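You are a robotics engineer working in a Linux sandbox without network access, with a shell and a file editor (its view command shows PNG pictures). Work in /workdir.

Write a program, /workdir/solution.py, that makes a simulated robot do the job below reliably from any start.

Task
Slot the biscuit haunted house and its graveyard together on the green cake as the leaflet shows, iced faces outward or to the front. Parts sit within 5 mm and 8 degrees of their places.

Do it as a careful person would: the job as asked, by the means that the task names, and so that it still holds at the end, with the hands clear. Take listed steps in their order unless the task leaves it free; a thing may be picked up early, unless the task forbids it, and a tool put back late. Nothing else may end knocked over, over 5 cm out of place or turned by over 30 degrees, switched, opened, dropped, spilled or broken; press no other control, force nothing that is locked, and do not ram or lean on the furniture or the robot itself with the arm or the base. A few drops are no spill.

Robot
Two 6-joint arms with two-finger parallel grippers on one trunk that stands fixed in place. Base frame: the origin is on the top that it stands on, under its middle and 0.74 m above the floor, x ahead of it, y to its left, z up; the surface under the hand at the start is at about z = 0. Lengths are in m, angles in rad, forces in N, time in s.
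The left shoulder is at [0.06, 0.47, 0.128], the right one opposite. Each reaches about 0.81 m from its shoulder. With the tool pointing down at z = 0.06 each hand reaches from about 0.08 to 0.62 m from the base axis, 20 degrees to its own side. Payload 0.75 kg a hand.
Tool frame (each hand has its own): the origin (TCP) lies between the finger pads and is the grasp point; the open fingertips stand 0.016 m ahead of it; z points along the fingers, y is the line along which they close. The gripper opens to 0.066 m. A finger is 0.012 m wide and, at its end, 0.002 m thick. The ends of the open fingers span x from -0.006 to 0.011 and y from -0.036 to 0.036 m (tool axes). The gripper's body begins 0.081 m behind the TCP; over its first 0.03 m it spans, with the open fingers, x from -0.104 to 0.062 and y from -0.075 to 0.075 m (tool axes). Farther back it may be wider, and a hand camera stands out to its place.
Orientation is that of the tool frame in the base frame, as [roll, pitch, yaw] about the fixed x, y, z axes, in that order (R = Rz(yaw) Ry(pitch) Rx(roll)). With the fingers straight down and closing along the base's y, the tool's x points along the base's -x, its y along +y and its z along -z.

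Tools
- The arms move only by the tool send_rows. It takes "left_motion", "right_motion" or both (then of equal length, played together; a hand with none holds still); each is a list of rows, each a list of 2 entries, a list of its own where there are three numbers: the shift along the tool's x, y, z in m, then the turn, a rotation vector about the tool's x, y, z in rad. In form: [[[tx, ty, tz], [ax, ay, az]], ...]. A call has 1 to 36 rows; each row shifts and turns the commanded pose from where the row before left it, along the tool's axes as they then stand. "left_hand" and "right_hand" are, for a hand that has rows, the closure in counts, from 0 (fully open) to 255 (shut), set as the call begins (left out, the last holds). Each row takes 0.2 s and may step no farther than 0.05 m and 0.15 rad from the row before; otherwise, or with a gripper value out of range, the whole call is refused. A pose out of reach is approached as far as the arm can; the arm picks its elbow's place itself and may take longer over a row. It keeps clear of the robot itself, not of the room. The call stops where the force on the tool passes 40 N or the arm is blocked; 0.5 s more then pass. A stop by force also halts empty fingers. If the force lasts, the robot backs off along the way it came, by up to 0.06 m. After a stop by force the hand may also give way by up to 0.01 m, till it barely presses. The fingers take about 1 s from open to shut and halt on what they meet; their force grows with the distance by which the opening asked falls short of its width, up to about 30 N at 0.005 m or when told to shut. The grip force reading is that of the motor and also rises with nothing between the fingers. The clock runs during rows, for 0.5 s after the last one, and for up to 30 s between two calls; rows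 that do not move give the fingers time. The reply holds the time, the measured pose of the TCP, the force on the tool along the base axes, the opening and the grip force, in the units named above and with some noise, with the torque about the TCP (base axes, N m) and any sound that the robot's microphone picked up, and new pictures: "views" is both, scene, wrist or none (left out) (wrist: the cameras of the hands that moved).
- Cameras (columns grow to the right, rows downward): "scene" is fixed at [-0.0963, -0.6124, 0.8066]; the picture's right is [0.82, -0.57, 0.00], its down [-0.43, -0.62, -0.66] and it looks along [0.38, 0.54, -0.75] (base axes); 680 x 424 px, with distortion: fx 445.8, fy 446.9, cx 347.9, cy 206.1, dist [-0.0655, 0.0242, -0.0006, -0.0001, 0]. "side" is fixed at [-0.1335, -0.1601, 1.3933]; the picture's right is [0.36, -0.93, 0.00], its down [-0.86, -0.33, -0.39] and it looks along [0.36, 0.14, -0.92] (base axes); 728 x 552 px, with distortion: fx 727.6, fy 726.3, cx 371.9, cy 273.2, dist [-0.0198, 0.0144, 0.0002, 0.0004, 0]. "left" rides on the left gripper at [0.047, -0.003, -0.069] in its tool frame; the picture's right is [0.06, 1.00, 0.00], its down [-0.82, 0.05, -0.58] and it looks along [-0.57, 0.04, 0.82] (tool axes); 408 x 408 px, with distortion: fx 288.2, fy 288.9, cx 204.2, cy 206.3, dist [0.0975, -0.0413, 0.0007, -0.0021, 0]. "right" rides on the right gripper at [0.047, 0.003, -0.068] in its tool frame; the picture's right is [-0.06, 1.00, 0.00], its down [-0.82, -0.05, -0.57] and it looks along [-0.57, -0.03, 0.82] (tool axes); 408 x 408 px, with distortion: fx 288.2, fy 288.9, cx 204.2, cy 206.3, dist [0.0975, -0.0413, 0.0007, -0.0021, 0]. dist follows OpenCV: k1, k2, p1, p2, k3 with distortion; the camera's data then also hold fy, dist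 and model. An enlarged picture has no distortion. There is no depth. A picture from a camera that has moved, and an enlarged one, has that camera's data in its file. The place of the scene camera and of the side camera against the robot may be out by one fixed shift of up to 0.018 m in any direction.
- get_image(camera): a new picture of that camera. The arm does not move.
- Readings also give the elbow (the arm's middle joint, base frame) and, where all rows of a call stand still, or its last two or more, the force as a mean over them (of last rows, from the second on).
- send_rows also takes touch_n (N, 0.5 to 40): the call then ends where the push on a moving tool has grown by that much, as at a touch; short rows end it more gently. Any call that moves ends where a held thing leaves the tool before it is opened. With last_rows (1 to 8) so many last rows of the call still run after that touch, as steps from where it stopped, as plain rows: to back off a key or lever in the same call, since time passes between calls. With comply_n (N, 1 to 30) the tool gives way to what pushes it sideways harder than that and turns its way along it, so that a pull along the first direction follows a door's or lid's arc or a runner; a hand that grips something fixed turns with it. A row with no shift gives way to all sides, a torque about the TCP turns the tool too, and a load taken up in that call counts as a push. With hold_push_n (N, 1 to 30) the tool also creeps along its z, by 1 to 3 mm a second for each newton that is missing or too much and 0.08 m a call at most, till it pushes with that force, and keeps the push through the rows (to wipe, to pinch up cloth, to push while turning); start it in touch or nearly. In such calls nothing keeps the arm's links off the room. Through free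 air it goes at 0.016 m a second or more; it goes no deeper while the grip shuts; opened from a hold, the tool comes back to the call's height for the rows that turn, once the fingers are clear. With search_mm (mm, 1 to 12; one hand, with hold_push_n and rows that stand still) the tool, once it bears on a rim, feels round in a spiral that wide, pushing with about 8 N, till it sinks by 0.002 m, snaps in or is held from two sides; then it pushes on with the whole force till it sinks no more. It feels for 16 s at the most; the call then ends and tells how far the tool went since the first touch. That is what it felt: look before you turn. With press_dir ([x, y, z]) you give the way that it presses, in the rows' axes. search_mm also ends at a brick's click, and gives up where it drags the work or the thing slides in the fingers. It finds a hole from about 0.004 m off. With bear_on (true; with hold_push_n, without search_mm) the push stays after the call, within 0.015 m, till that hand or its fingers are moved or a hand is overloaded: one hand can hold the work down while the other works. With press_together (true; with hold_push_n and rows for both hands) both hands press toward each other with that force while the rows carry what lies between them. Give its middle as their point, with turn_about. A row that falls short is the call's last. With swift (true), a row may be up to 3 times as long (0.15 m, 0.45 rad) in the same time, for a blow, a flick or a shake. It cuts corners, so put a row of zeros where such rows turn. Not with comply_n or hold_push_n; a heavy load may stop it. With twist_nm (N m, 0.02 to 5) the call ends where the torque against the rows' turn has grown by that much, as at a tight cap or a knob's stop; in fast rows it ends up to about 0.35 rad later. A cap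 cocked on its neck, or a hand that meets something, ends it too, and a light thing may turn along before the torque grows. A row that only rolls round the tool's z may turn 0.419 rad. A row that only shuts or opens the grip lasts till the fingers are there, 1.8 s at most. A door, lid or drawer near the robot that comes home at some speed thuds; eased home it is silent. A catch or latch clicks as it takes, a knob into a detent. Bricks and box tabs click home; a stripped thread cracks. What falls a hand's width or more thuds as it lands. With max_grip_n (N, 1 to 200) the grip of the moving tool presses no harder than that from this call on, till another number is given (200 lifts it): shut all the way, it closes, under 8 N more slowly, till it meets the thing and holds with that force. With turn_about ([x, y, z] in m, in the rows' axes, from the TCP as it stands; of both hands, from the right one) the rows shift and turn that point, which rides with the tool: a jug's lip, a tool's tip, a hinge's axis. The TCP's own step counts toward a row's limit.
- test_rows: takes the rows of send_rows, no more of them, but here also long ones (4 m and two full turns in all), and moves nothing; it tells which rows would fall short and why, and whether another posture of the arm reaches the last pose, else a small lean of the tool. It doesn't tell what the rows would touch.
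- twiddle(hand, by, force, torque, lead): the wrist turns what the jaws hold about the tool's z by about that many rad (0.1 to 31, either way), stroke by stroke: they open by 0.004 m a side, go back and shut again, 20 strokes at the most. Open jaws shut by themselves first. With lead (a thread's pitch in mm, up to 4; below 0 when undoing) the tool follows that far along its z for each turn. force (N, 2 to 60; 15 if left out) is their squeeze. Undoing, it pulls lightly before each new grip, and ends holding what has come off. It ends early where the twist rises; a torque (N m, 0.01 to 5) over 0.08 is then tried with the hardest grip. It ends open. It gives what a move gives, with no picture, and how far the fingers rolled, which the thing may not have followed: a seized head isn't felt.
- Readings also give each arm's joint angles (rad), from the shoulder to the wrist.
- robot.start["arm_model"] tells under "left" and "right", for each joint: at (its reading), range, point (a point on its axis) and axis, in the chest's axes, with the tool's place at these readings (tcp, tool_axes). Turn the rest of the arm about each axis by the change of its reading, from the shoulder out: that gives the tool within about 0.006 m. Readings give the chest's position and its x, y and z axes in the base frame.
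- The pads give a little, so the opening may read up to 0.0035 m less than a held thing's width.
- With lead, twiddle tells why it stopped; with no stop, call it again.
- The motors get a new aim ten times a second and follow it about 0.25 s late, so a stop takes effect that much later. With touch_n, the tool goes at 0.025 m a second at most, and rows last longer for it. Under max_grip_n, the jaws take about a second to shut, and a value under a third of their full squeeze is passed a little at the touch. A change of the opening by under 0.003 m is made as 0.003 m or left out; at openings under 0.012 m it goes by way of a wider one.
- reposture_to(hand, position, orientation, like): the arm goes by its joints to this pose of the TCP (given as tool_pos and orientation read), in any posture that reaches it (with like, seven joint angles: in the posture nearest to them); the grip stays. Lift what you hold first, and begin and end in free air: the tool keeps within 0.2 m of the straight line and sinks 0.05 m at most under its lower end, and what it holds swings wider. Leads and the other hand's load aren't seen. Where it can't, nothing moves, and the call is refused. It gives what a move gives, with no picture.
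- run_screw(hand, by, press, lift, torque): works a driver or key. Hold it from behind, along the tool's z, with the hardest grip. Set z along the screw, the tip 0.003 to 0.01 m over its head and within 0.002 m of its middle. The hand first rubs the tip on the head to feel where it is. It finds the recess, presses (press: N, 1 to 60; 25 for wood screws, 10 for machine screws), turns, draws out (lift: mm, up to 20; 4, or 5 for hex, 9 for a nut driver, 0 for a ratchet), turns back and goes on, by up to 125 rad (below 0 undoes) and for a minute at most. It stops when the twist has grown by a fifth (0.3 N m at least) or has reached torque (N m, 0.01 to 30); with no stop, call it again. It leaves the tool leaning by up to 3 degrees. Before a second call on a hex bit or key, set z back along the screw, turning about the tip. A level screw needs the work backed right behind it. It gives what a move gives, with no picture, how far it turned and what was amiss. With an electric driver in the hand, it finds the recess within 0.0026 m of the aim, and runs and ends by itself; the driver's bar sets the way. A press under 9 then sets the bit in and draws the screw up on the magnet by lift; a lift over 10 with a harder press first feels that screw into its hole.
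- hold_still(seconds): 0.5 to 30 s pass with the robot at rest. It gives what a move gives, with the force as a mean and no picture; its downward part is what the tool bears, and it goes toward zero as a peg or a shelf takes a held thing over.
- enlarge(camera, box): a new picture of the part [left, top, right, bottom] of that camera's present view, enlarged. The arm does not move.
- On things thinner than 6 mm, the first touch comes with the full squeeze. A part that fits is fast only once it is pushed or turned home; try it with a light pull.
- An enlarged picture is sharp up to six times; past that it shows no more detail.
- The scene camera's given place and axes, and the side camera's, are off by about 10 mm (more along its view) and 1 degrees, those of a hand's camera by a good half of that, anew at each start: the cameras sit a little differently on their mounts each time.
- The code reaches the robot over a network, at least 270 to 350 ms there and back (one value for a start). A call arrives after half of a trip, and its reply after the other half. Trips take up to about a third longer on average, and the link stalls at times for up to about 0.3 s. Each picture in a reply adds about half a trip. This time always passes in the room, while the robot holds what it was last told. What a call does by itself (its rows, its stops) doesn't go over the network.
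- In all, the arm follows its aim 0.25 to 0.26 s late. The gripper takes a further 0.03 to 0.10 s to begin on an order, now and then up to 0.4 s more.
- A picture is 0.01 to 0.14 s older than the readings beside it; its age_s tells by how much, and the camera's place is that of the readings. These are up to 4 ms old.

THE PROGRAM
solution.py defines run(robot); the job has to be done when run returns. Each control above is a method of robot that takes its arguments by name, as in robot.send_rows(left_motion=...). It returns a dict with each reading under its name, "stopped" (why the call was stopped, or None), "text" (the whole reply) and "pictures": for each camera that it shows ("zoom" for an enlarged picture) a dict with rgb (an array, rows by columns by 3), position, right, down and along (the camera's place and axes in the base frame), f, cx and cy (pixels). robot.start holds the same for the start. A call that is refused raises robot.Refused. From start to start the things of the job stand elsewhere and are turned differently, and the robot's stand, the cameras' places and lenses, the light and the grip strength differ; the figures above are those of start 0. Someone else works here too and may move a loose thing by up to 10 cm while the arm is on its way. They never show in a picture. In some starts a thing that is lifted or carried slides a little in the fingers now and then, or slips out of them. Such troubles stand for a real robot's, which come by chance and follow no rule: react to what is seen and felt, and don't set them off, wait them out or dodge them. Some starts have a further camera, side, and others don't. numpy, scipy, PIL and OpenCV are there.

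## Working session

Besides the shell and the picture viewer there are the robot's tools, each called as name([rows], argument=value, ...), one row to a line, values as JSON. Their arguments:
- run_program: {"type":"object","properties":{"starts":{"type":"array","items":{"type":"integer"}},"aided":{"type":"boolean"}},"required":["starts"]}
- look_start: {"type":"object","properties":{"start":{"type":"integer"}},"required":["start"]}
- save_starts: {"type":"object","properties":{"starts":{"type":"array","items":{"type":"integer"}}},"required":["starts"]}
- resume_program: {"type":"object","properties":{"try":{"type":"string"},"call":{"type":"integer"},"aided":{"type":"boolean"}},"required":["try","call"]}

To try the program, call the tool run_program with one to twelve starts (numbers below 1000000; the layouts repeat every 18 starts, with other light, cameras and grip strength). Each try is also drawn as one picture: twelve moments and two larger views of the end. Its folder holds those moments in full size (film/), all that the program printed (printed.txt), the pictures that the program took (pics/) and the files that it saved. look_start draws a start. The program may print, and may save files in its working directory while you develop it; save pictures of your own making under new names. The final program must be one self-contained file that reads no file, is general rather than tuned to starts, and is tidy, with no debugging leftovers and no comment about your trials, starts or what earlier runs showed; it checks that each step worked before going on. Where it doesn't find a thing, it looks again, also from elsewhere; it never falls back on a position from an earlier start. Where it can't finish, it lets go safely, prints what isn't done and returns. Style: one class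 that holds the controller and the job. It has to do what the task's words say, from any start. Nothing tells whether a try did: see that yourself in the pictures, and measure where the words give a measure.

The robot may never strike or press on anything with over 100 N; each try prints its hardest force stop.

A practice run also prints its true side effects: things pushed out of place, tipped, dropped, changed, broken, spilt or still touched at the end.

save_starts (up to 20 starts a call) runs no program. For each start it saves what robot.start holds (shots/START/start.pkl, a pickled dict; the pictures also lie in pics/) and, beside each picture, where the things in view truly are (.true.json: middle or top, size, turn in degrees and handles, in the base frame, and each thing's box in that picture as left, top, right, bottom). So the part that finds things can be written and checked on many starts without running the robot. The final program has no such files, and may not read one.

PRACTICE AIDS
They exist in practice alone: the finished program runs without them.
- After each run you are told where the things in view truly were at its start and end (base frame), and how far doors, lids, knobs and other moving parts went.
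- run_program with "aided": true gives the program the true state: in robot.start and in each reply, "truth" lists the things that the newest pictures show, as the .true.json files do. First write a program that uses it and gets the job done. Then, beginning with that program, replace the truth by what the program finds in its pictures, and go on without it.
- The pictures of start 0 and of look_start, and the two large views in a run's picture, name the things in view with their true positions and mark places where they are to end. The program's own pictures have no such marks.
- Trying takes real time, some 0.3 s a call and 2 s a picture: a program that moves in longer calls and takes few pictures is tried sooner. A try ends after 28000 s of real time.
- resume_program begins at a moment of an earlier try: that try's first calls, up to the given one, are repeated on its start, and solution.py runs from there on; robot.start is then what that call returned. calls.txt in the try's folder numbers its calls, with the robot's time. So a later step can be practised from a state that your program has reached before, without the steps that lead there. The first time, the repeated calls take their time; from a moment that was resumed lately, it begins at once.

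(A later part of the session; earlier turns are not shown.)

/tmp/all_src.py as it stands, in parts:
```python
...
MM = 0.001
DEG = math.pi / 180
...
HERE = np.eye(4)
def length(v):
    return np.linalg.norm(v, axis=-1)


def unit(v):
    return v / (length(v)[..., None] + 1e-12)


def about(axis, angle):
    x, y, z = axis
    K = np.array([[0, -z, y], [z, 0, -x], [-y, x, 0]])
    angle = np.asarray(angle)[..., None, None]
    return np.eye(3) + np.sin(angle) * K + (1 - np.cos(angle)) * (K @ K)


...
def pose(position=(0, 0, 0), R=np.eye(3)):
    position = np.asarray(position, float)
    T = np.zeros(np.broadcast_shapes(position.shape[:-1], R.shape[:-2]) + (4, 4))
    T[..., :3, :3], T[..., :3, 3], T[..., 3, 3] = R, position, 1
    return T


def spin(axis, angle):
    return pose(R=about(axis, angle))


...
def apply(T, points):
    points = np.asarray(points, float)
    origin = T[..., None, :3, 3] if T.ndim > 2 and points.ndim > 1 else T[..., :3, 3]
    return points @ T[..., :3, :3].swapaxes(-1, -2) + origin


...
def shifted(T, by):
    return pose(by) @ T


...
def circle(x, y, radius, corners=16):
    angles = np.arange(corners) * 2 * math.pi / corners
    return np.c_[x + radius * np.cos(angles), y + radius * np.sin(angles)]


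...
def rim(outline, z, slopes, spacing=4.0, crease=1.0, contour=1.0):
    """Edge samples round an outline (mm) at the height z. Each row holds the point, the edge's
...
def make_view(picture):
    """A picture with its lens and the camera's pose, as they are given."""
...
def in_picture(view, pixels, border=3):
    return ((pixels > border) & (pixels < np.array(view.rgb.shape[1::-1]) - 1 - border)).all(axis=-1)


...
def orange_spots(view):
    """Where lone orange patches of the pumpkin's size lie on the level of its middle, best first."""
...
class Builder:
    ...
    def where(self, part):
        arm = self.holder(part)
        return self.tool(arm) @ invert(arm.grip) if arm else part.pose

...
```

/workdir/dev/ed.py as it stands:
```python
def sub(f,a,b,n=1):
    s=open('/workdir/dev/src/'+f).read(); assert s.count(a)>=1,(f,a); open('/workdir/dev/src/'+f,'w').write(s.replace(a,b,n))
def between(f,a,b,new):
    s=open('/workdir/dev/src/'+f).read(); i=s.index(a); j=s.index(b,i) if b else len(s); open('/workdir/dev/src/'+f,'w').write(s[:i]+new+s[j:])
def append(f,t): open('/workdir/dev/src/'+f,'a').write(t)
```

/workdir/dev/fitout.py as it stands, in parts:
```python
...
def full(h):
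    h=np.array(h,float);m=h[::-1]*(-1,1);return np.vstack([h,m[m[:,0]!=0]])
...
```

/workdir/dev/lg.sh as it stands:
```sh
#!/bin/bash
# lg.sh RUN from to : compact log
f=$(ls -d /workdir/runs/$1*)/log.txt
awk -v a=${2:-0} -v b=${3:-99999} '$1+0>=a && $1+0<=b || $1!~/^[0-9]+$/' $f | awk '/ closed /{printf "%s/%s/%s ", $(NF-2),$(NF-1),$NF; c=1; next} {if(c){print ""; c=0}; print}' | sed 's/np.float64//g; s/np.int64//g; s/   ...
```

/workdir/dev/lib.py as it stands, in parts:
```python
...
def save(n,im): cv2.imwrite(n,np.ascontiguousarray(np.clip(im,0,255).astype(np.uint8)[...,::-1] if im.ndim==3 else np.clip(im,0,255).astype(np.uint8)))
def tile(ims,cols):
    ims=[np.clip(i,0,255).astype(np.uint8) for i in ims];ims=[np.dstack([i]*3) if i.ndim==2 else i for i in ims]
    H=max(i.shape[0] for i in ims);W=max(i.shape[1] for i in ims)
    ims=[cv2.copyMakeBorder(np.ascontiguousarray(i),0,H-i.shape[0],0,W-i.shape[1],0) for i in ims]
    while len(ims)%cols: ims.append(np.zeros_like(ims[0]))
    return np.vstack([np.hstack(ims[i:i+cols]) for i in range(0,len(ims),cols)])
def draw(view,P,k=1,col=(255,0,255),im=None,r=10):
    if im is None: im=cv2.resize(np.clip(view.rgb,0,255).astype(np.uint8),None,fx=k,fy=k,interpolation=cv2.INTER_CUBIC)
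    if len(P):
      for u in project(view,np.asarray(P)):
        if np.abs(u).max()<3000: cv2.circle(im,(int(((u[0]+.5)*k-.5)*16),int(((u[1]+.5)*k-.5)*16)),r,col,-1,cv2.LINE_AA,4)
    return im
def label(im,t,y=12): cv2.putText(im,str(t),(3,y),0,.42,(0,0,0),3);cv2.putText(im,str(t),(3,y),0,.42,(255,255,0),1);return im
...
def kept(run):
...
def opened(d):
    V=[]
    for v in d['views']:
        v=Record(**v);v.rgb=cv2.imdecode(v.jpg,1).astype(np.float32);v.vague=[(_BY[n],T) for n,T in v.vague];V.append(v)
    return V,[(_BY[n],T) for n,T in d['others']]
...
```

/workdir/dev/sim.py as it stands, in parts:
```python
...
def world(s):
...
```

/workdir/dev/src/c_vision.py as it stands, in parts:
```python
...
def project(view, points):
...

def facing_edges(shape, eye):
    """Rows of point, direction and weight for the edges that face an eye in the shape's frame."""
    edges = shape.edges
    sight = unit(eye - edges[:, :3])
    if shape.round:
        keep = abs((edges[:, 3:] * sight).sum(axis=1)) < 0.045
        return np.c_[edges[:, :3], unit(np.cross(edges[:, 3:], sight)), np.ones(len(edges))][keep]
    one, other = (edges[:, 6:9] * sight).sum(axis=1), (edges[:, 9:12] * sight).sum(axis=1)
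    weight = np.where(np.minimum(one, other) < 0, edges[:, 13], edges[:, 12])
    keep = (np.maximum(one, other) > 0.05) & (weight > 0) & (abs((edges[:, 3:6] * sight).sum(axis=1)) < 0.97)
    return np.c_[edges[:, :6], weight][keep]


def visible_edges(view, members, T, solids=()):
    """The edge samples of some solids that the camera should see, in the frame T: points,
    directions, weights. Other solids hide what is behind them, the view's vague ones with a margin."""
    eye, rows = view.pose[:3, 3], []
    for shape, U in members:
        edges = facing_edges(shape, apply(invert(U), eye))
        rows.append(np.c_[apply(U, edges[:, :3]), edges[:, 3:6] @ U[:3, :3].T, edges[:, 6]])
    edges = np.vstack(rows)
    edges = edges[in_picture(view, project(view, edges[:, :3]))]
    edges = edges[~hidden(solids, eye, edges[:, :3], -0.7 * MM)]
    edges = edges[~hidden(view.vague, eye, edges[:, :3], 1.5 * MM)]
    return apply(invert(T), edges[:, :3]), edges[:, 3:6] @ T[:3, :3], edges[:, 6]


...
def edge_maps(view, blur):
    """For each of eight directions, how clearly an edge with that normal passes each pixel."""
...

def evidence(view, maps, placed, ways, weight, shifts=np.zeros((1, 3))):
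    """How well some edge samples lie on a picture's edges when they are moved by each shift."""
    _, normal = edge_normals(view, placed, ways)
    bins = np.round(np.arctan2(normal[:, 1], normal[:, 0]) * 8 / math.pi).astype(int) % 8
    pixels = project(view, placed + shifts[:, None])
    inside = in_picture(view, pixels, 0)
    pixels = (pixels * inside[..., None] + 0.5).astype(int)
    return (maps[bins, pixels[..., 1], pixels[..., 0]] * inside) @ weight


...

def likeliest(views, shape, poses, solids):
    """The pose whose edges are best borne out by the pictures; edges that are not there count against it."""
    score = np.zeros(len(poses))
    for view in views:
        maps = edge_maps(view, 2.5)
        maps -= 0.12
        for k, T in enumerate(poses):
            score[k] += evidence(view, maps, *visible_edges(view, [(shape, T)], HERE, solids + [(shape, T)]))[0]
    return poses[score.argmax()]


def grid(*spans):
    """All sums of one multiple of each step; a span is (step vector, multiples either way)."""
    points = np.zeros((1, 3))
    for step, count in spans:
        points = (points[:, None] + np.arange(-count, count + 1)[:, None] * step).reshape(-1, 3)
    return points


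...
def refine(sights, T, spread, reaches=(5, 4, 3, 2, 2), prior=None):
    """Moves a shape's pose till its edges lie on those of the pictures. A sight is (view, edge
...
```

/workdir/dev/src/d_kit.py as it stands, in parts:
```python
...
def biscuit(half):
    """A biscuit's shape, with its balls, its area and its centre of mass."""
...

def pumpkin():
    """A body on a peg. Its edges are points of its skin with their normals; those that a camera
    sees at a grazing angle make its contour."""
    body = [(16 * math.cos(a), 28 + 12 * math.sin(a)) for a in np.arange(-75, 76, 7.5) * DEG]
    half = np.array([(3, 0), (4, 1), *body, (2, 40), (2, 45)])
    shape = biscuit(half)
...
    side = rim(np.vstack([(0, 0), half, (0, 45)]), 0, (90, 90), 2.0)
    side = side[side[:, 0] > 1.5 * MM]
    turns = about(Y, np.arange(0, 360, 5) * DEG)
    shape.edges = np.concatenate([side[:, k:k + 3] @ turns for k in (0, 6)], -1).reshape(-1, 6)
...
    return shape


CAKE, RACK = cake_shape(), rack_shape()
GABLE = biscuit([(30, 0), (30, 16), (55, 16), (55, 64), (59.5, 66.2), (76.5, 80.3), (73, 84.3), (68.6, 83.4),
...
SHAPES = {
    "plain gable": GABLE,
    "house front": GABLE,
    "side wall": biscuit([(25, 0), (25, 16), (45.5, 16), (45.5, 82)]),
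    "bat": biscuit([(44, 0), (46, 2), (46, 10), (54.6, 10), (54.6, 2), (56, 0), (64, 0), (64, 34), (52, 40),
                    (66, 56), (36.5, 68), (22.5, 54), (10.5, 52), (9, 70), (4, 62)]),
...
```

View /tmp/a.png

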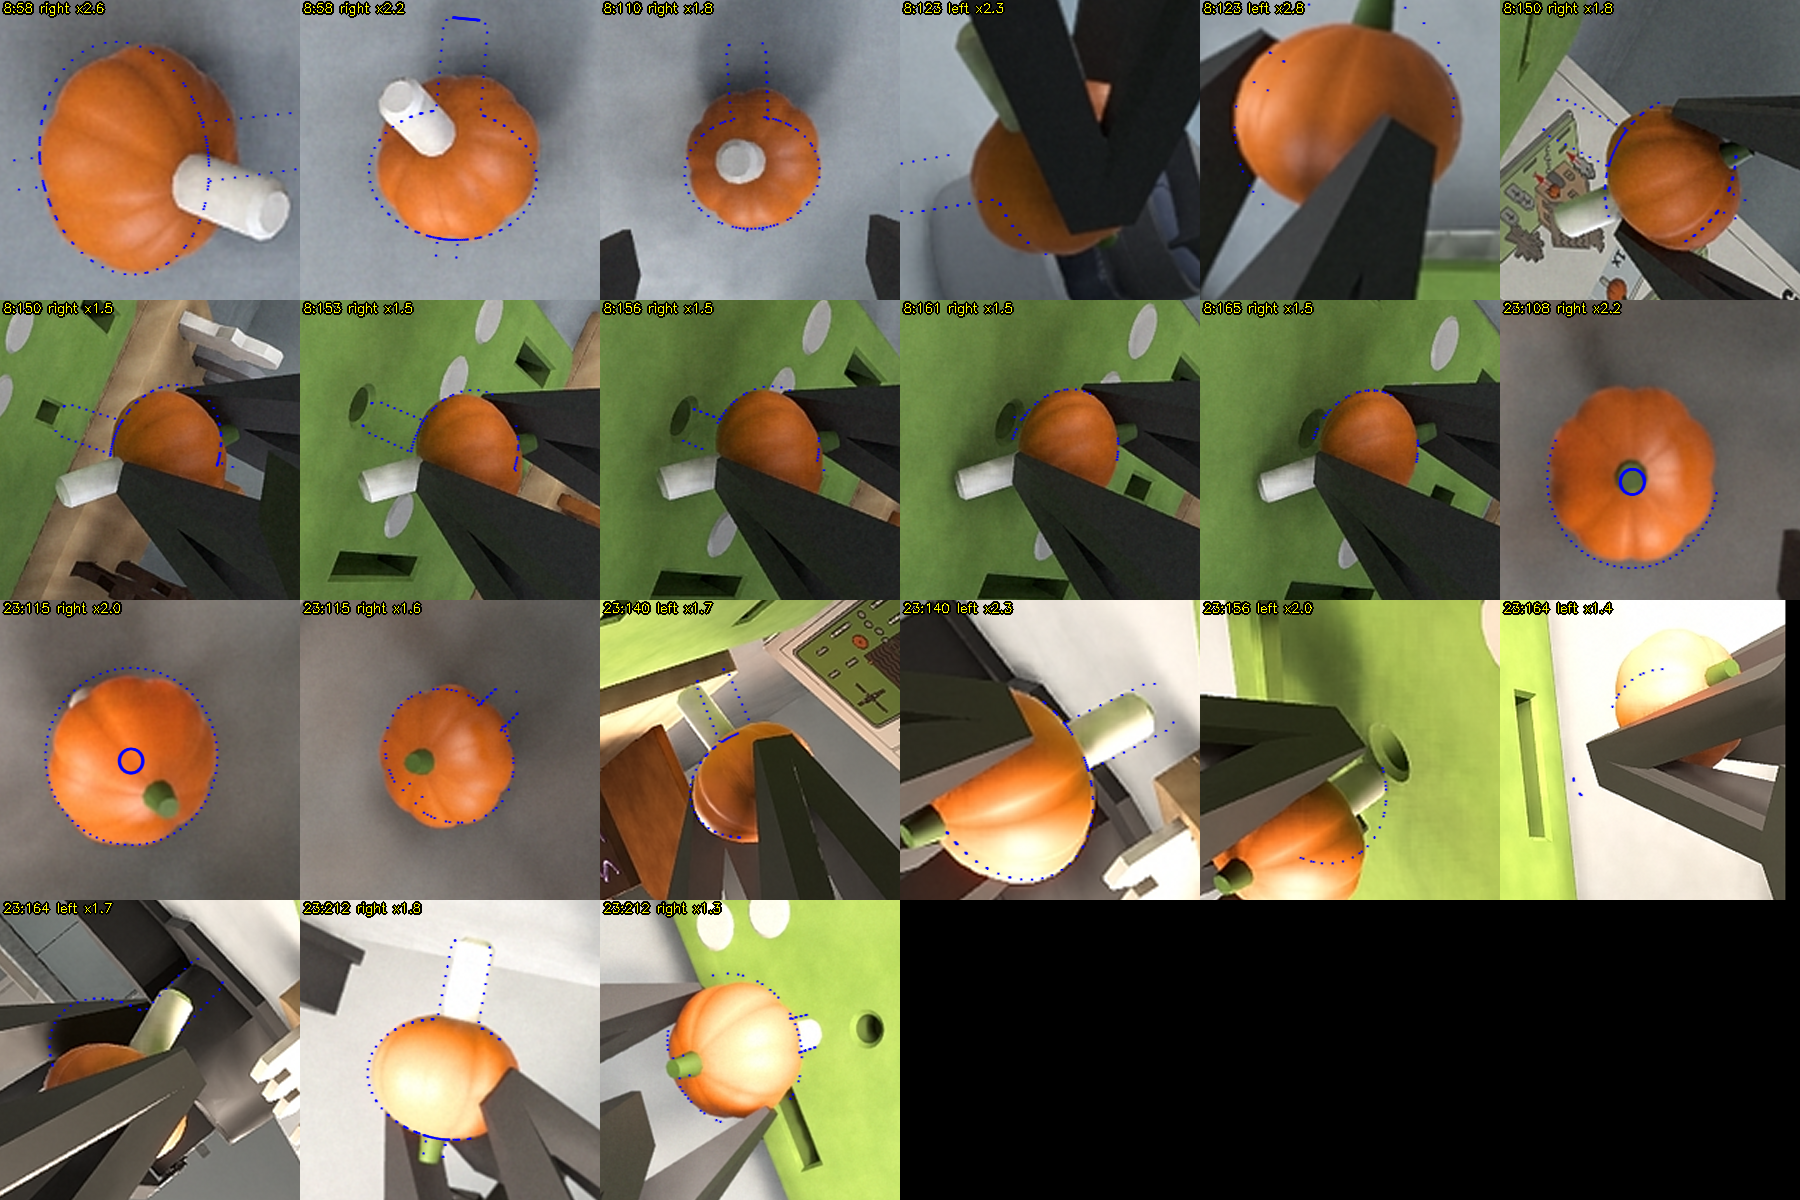

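```bash
cd /workdir/dev; python - <<'E'
from ed import *
between('d_kit.py','def pumpkin():','CAKE, RACK =','''def pumpkin():
    """A ribbed body with a peg and a stem. Its fixed edges are the rings at their ends."""
    body = [(15.5 * math.cos(a), 28 + 12 * math.sin(a)) for a in np.arange(-75, 76, 15) * DEG]
    shape = biscuit([(3, 0), (4, 1), *body, (2.3, 40), (1.9, 45)])
    shape.box[:, 2], shape.round, shape.centre = (-22 * MM, 22 * MM), True, 28 * MM * Y
    rings = np.vstack([rim(circle(0, 0, radius, 10), height, slopes, crease=crease) for radius, height, slopes, crease in
                       ((3.2, 0, (180, 135), 0.2), (4, 1, (135, 90), 0), (4, 16.4, (90, 170), 1),
                        (2.3, 39.8, (90, 0), 1), (1.9, 45, (0, 90), 0.2))])
    shape.edges = np.c_[(rings[:, :12].reshape(-1, 3) @ about(X, 90 * DEG)).reshape(-1, 12), rings[:, 12:]]
    shape.stalks = np.array([(4, y) for y in np.arange(2, 16, 1.5)] + [(2.2, 41), (2.1, 42.5), (2, 44)]) * MM
    shape.radii = np.array([15.5, 12, 15.5]) * MM
    shape.balls = np.array([(0, 4, 0, 5), (0, 12, 0, 5), (0, 28, 0, 16), (0, 43, 0, 2)]) * MM
    return shape


''')
between('c_vision.py','def facing_edges(','def visible_edges(','''def round_contour(shape, eye):
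    """The sides of a round shape's stalks and the contour of its body, which move with the eye."""
    side = unit(np.cross(Y, eye))
    stalks = [np.r_[sign * radius * side + y * Y, Y, 1] for sign in (-1, 1) for radius, y in shape.stalks]
    axes, ring = np.array([side, np.cross(unit((eye - shape.centre) / shape.radii), side)]), circle(0, 0, 1, 40)
    body = np.c_[shape.centre + ring @ axes * shape.radii, unit(ring[:, ::-1] * (-1, 1) @ axes * shape.radii)]
    return np.vstack([stalks, np.c_[body, np.full(len(body), 0.4)]])


def facing_edges(shape, eye):
    """Rows of point, direction and weight for the edges that face an eye in the shape's frame."""
    edges = shape.edges
    sight = unit(eye - edges[:, :3])
    one, other = (edges[:, 6:9] * sight).sum(axis=1), (edges[:, 9:12] * sight).sum(axis=1)
    weight = np.where(np.minimum(one, other) < 0, edges[:, 13], edges[:, 12])
    keep = (np.maximum(one, other) > 0.05) & (weight > 0) & (abs((edges[:, 3:6] * sight).sum(axis=1)) < 0.97)
    facing = np.c_[edges[:, :6], weight][keep]
    return np.vstack([facing, round_contour(shape, eye)]) if shape.round else facing


''')
between('c_vision.py','def likeliest(','def grid(','''def likeliest(views, shape, poses, shifts, solids):
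    """Like search, for poses that show different edges: those that are missing count against one."""
    score = np.zeros((len(poses), len(shifts)))
    for view in views:
        maps = edge_maps(view, 0.9 * MM * view.focal[0] / length(view.pose[:3, 3] - poses[0, :3, 3])) - 0.1
        for k, T in enumerate(poses):
            score[k] += evidence(view, maps, *visible_edges(view, [(shape, T)], HERE, solids + [(shape, T)]), shifts)
    k, n = np.unravel_index(score.argmax(), score.shape)
    return shifted(poses[k], shifts[n])


def leanings(widest, step):
    """Turns that lean the y axis every way, in even steps up to an angle."""
    return np.array([spin(about(Y, heading) @ X, tilt) for tilt in np.arange(0, widest, step)
                     for heading in np.linspace(0, 2 * math.pi, 1 + int(2 * math.pi * math.sin(tilt) / step), False)])


''')
sub('c_vision.py','weight, shifts=np.zeros((1, 3))):','weight, shifts):')
E
cat > t11.py <<'E'
from sim import *
b=world(0);sh=SHAPES['pumpkin'];ims=[]
def crop(v,T,others,txt):
    s=(sh,T);px=project(v,apply(T,np.r_[sh.balls[:,:3],sh.box*(.8,1,.8)]));c=(px.min(0)+px.max(0))/2;h=np.ptp(px,axis=0).max()*.5+4;k=110/h
    M=np.array([[k,0,110-k*c[0]],[0,k,110-k*c[1]]]);im=cv2.warpAffine(v.rgb,M,(220,220),flags=cv2.INTER_CUBIC).clip(0,255).astype(np.uint8)
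    for u in project(v,visible_edges(v,[s],HERE,others+[s])[0]): cv2.circle(im,tuple((16*(M[:,:2]@u+M[:,2])).astype(int)),9,(0,0,255),-1,cv2.LINE_AA,4)
    return label(im,txt)
for run in sys.argv[1:]:
    for d in kept(run):
        if d['tag']=='fit' and d['name']=='pumpkin' and len(d['views'])==2:
            V,others=opened(d);t=time.time();others=others[:1]
            c=d['prior']@pose(sh.centre);held=c[2,3]>.05
            T=likeliest(V,sh,c@leanings((50 if held else 180)*DEG,7*DEG)@pose(-sh.centre),grid(*[(1.5*MM*a,3 if held else 1) for a in np.eye(3)]),others)
            b.things=lambda *a:others
            for sp in ((7,5,4,3),(3,2,2)):
                F=T@pose(sh.centre);inner=pose(-sh.centre)
                fit=refine([(v,visible_edges(v,[(sh,T)],F,others+[(sh,T)])) for v in V],F,[.002]*3+[.1,.01,.1],sp);T=fit.pose@inner
            print(run,d['call'],round(fit.support,2),fit.count,apply(T,sh.centre)*1e3,T[:3,1],round(time.time()-t,1))
            ims+=[crop(v,T,others,f"{run[9:]}:{d['call']} {fit.support:.2f}") for v in V]
save('/tmp/a.png',tile(ims,8))
E
python t11.py 041_start8 041_start23 041_start34 041_start2/ 041_start18
```

```text
041_start8 58 0.85 154 [ 238.91 -378.76   12.97] [ 0.03 -0.68 -0.73] 2.4
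041_start8 123 0.54 57 [194.04  91.93 113.72] [-0.99  0.13  0.05] 0.7
041_start8 130 0.62 65 [225.4  133.34 104.87] [0.06 0.53 0.85] 0.8
041_start8 150 0.69 108 [285.11 146.74  89.27] [-0.67  0.36  0.65] 0.9
041_start23 58 0.6 143 [ 559.98 -306.98   28.83] [-0.    0.02  1.  ] 2.4
041_start23 115 0.58 132 [ 559.91 -306.09   28.73] [0. 0. 1.] 2.4
041_start23 121 0.62 145 [ 559.59 -306.29   28.7 ] [0. 0. 1.] 2.4
041_start23 140 0.76 91 [287.6   -5.01  88.4 ] [0.09 0.28 0.96] 0.8
041_start23 164 0.49 38 [276.24 -11.99  94.58] [0.22 0.08 0.97] 0.8
041_start23 172 0.53 87 [220.69 -57.49 107.99] [-0.87 -0.25 -0.43] 0.9
041_start23 191 0.7 168 [198.74   3.97  14.78] [0.5  0.75 0.43] 2.5
041_start23 212 0.58 129 [288.84  -4.45  92.87] [-0.11 -0.03  0.99] 0.9
041_start34 58 0.75 163 [ 318.31 -313.07   13.69] [ 0.01 -0.91  0.41] 2.4
041_start34 124 0.65 76 [286.25  28.7  106.12] [ 0.94 -0.27 -0.23] 0.8
041_start34 142 0.71 114 [204.63  86.17 116.13] [ 0.46 -0.89  0.06] 0.9
041_start34 160 0.65 129 [282.39 146.37  90.29] [-0.  0.  1.] 0.9Traceback (most recent call last):
  File "/workdir/dev/t11.py", line 9, in <module>
    for d in kept(run):
             ~~~~^^^^^
  File "/workdir/dev/lib.py", line 40, in kept
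    with open(glob.glob(f'/workdir/runs/{run}*/keep.pkl')[0],'rb') as f:
              ~~~~~~~~~~~~~~~~~~~~~~~~~~~~~~~~~~~~~~~~~~~^^^
IndexError: list index out of range
```

View /tmp/a.png

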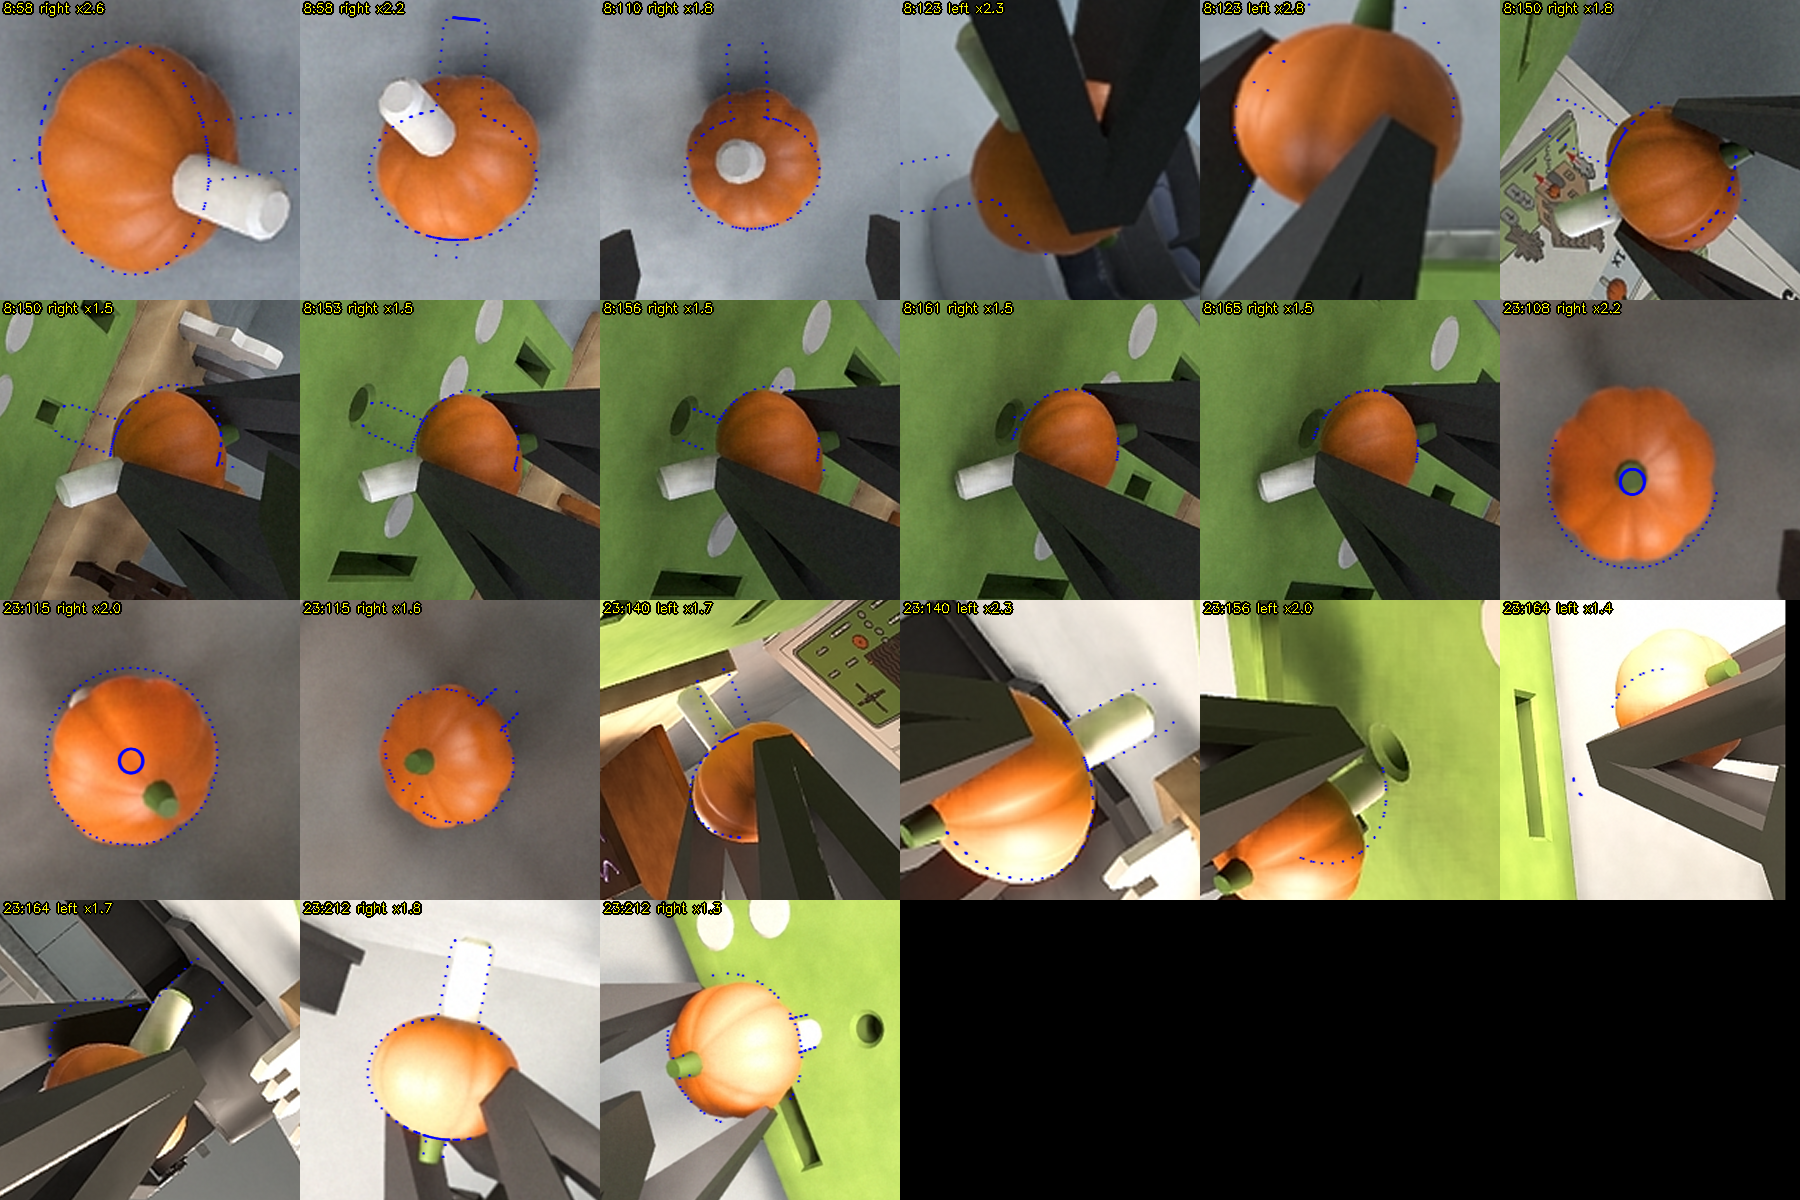

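```bash
cd /workdir/dev; sed -i "s#glob.glob(f'/workdir/runs/{run}\*/keep.pkl')\[0\]#sorted(glob.glob(f'/workdir/runs/{run}*/keep.pkl'),key=len)[0]#" lib.py; rm /tmp/a.png; python t11.py 041_start8 041_start23 041_start34 041_start2 | tail -5
```

```text
041_start34 142 0.71 114 [204.63  86.17 116.13] [ 0.46 -0.89  0.06] 0.8
041_start34 160 0.65 129 [282.39 146.37  90.29] [-0.  0.  1.] 0.9
041_start2 59 0.57 142 [ 549.71 -147.46   29.07] [-0.01 -0.02  1.  ] 2.4
041_start2 128 0.59 124 [233.35 148.91  89.69] [-0.21 -0.26  0.94] 0.9
041_start2 145 0.55 118 [233.61 147.98  88.82] [0.02 0.03 1.  ] 0.9
```

View /tmp/a.png

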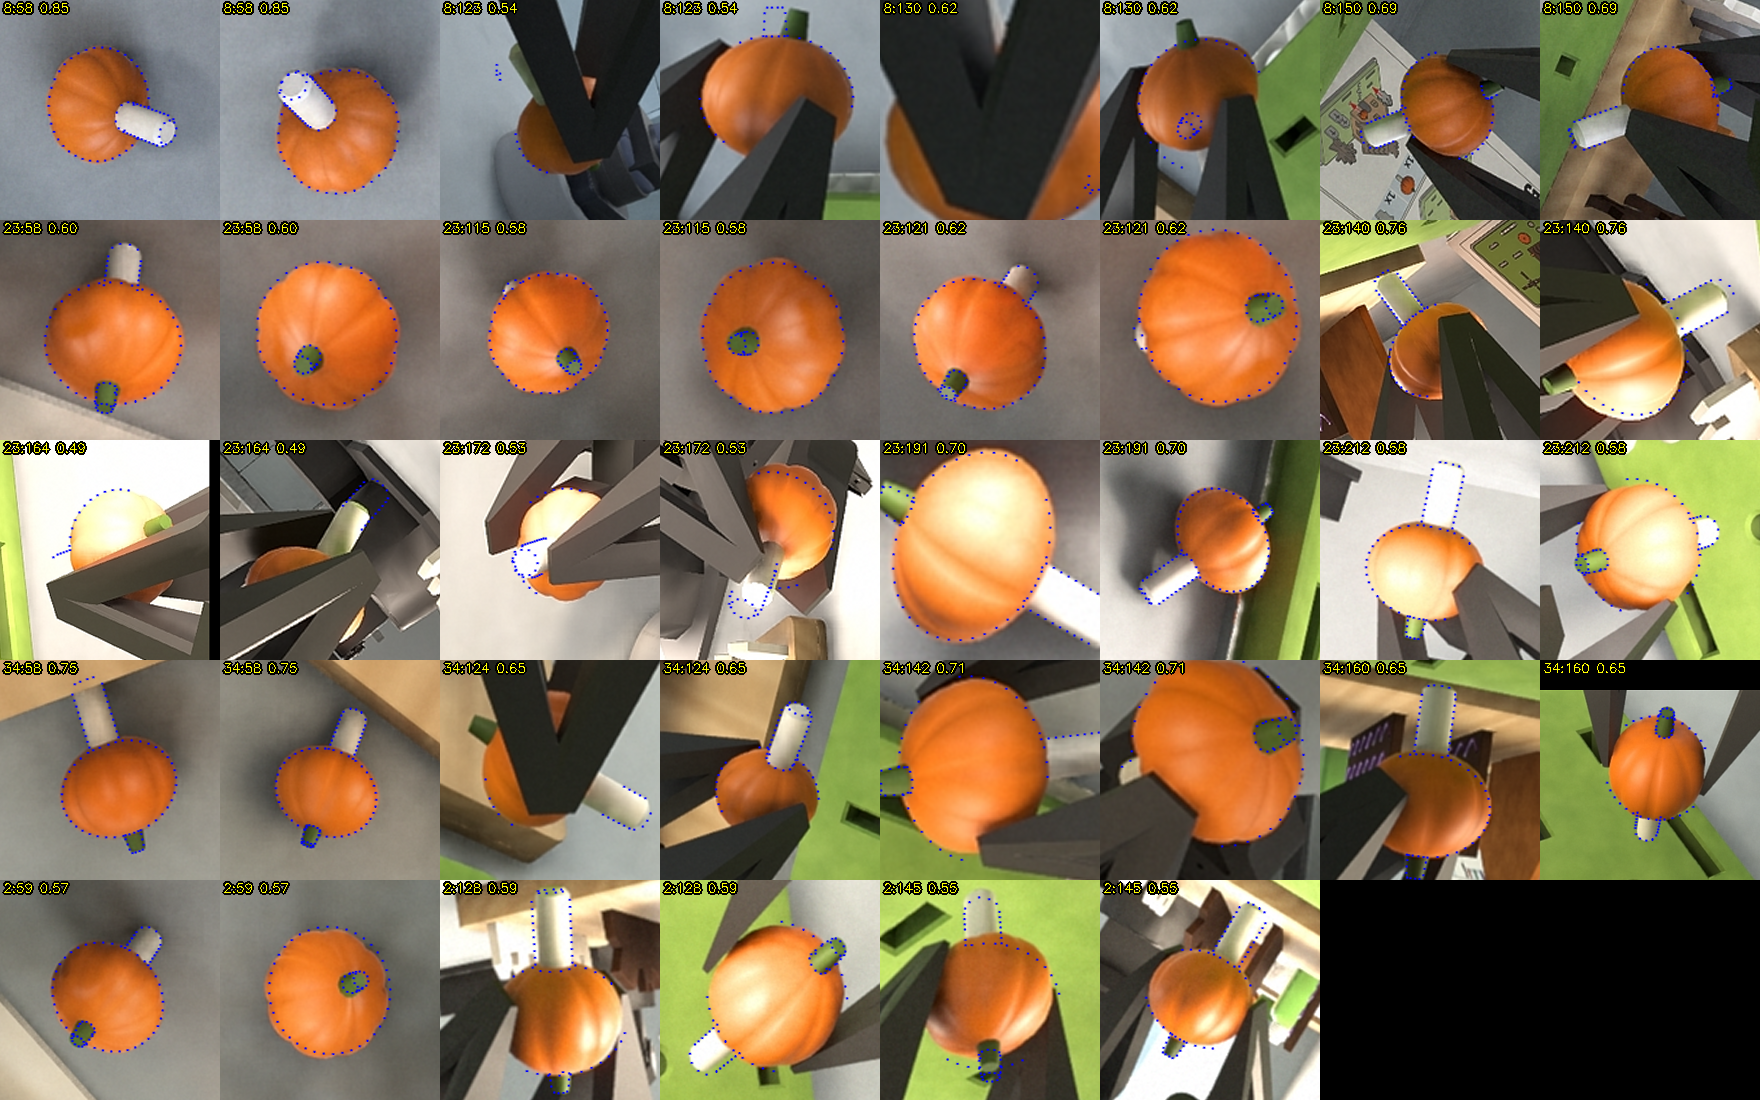

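```bash
cd /workdir/dev; python - <<'E'
from lib import *
ims=[]
for f in sorted(glob.glob('/workdir/runs/041_start39/pics/0[4-7]*.png')):
    n=int(os.path.basename(f)[:3])
    if n<45: continue
    j=json.load(open(f[:-3]+'json'));j['rgb']=cv2.imread(f)[...,::-1];v=make_view(j)
    u=project(v,np.array([[.015,-.194,.028]]))[0]
    if in_picture(v,u[None],-60)[0]:
        print(n,u,v.pose[:3,3],[p[:2] for p in orange_spots(v)]);ims.append(label(draw(v,[[.015,-.194,.028]],r=40),n))
save('/tmp/a.png',tile(ims,4))
E
```

```text
Traceback (most recent call last):
  File "<stdin>", line 10, in <module>
  File "/workdir/dev/lib.py", line 11, in tile
    H=max(i.shape[0] for i in ims);W=max(i.shape[1] for i in ims)
ValueError: max() iterable argument is empty
```

View /tmp/a.png

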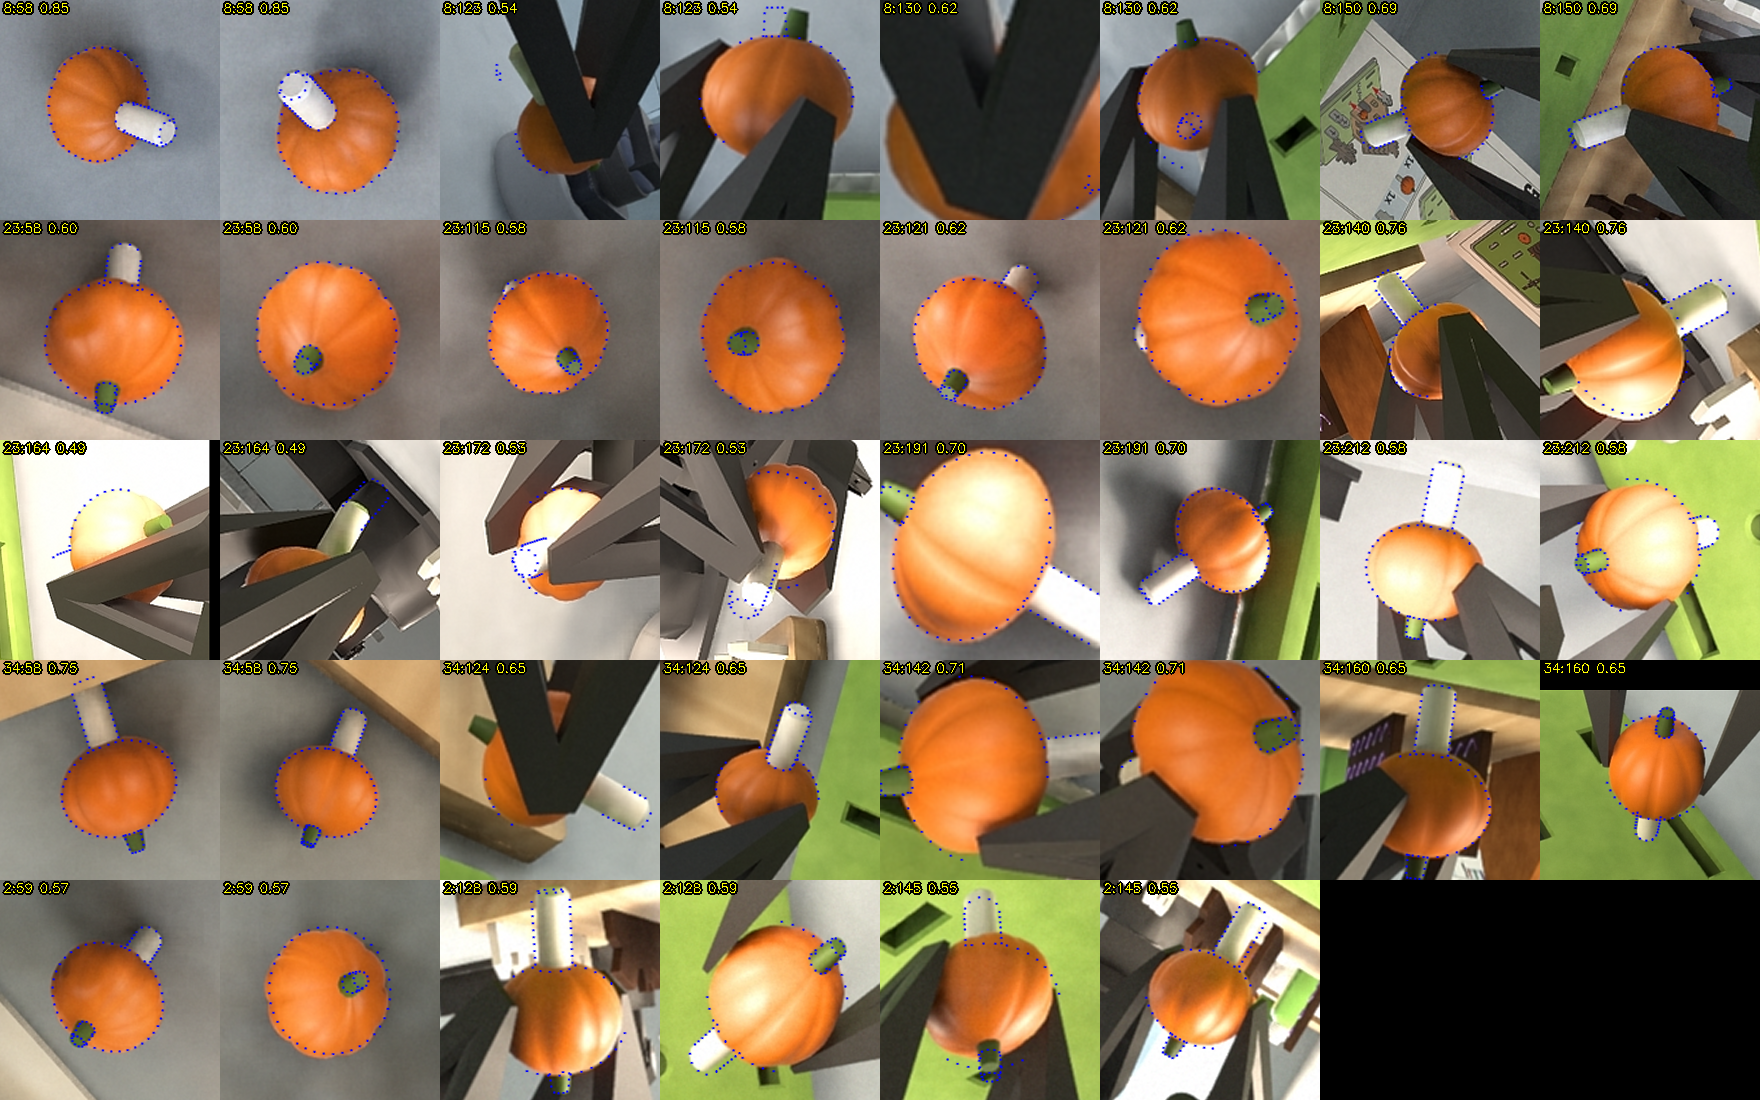

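```bash
cd /workdir/dev; ls ../runs/041_start39/pics | grep png | tr '\n' ' '; ./lg.sh 041_start39 44 80 | grep "travel" | cut -c1-120;  ./lg.sh 041_start39 | grep "rack"
```

```text
000_left.png 000_right.png 000_scene.png 000_side.png 006_left.png 011_left.png 014_left.png 019_left.png 022_left.png 025_left.png 030_left.png 036_right.png 041_right.png 044_right.png 046_right.png 050_right.png 054_right.png 058_right.png 062_left.png 064_right.png 067_right.png 069_right.png 071_right.png 074_right.png 076_right.png 078_right.png 081_right.png 083_right.png 085_right.png 088_right.png 090_left.png 092_left.png 095_left.png 097_left.png 099_left.png 102_left.png 44 travel right [[370, -315, 205]]
46 travel right [[322, -275, 214]]
48 travel right [[465, -261, 203]]
50 travel right [[323, -426, 214]]
52 travel right [[488, -418, 209]]
54 travel right [[370, -182, 192]]
56 travel right [[508, -143, 218]]
58 travel right [[233, -281, 173]]
60 travel right [[191, -367, 186]]
62 travel right [[194, -131, 173]]
64 travel left [[346, 200, 150]]
66 travel left [[471, 184, 205]]
68 travel left [[233, 104, 179]]
70 travel left [[326, 243, 211]]
72 travel left [[467, 332, 186]]
74 travel left [[407, 286, 181], [239, 297, 190]]
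42 rack left 0.93 858 [-0.95 -2.56 -0.4 0. 0. -4.69]
44 rack right 0.95 976 [ -0.83 -1.64 -0.4 0. 0. -23.77]
 self.find_pumpkin(self.parts[-1], apply(self.racks["right"], RACK.middle + 14 * MM * Z))
```

```bash
cd /workdir/dev; rm -f /tmp/a.png; python - <<'E'
from lib import *
ims=[]
for f in sorted(glob.glob('/workdir/runs/041_start39/pics/08[358]*.png')):
    n=int(os.path.basename(f)[:3])
    j=json.load(open(f[:-3]+'json'));j['rgb']=cv2.imread(f)[...,::-1];v=make_view(j)
    u=project(v,np.array([[.015,-.194,.028]]))[0]
    print(n,u,v.pose[:3,3],[p[:2] for p in orange_spots(v)]);ims.append(label(draw(v,[[.015,-.194,.028]],r=40),n))
save('/tmp/a.png',tile(ims,3))
E
```

```text
83 [180.62  39.18] [ 0.28 -0.26  0.25] []
85 [ 330.39 -428.63] [ 0.21 -0.31  0.25] [array([ 0.24, -0.58])]
88 [ 85.23 199.36] [ 0.23 -0.12  0.25] []
```

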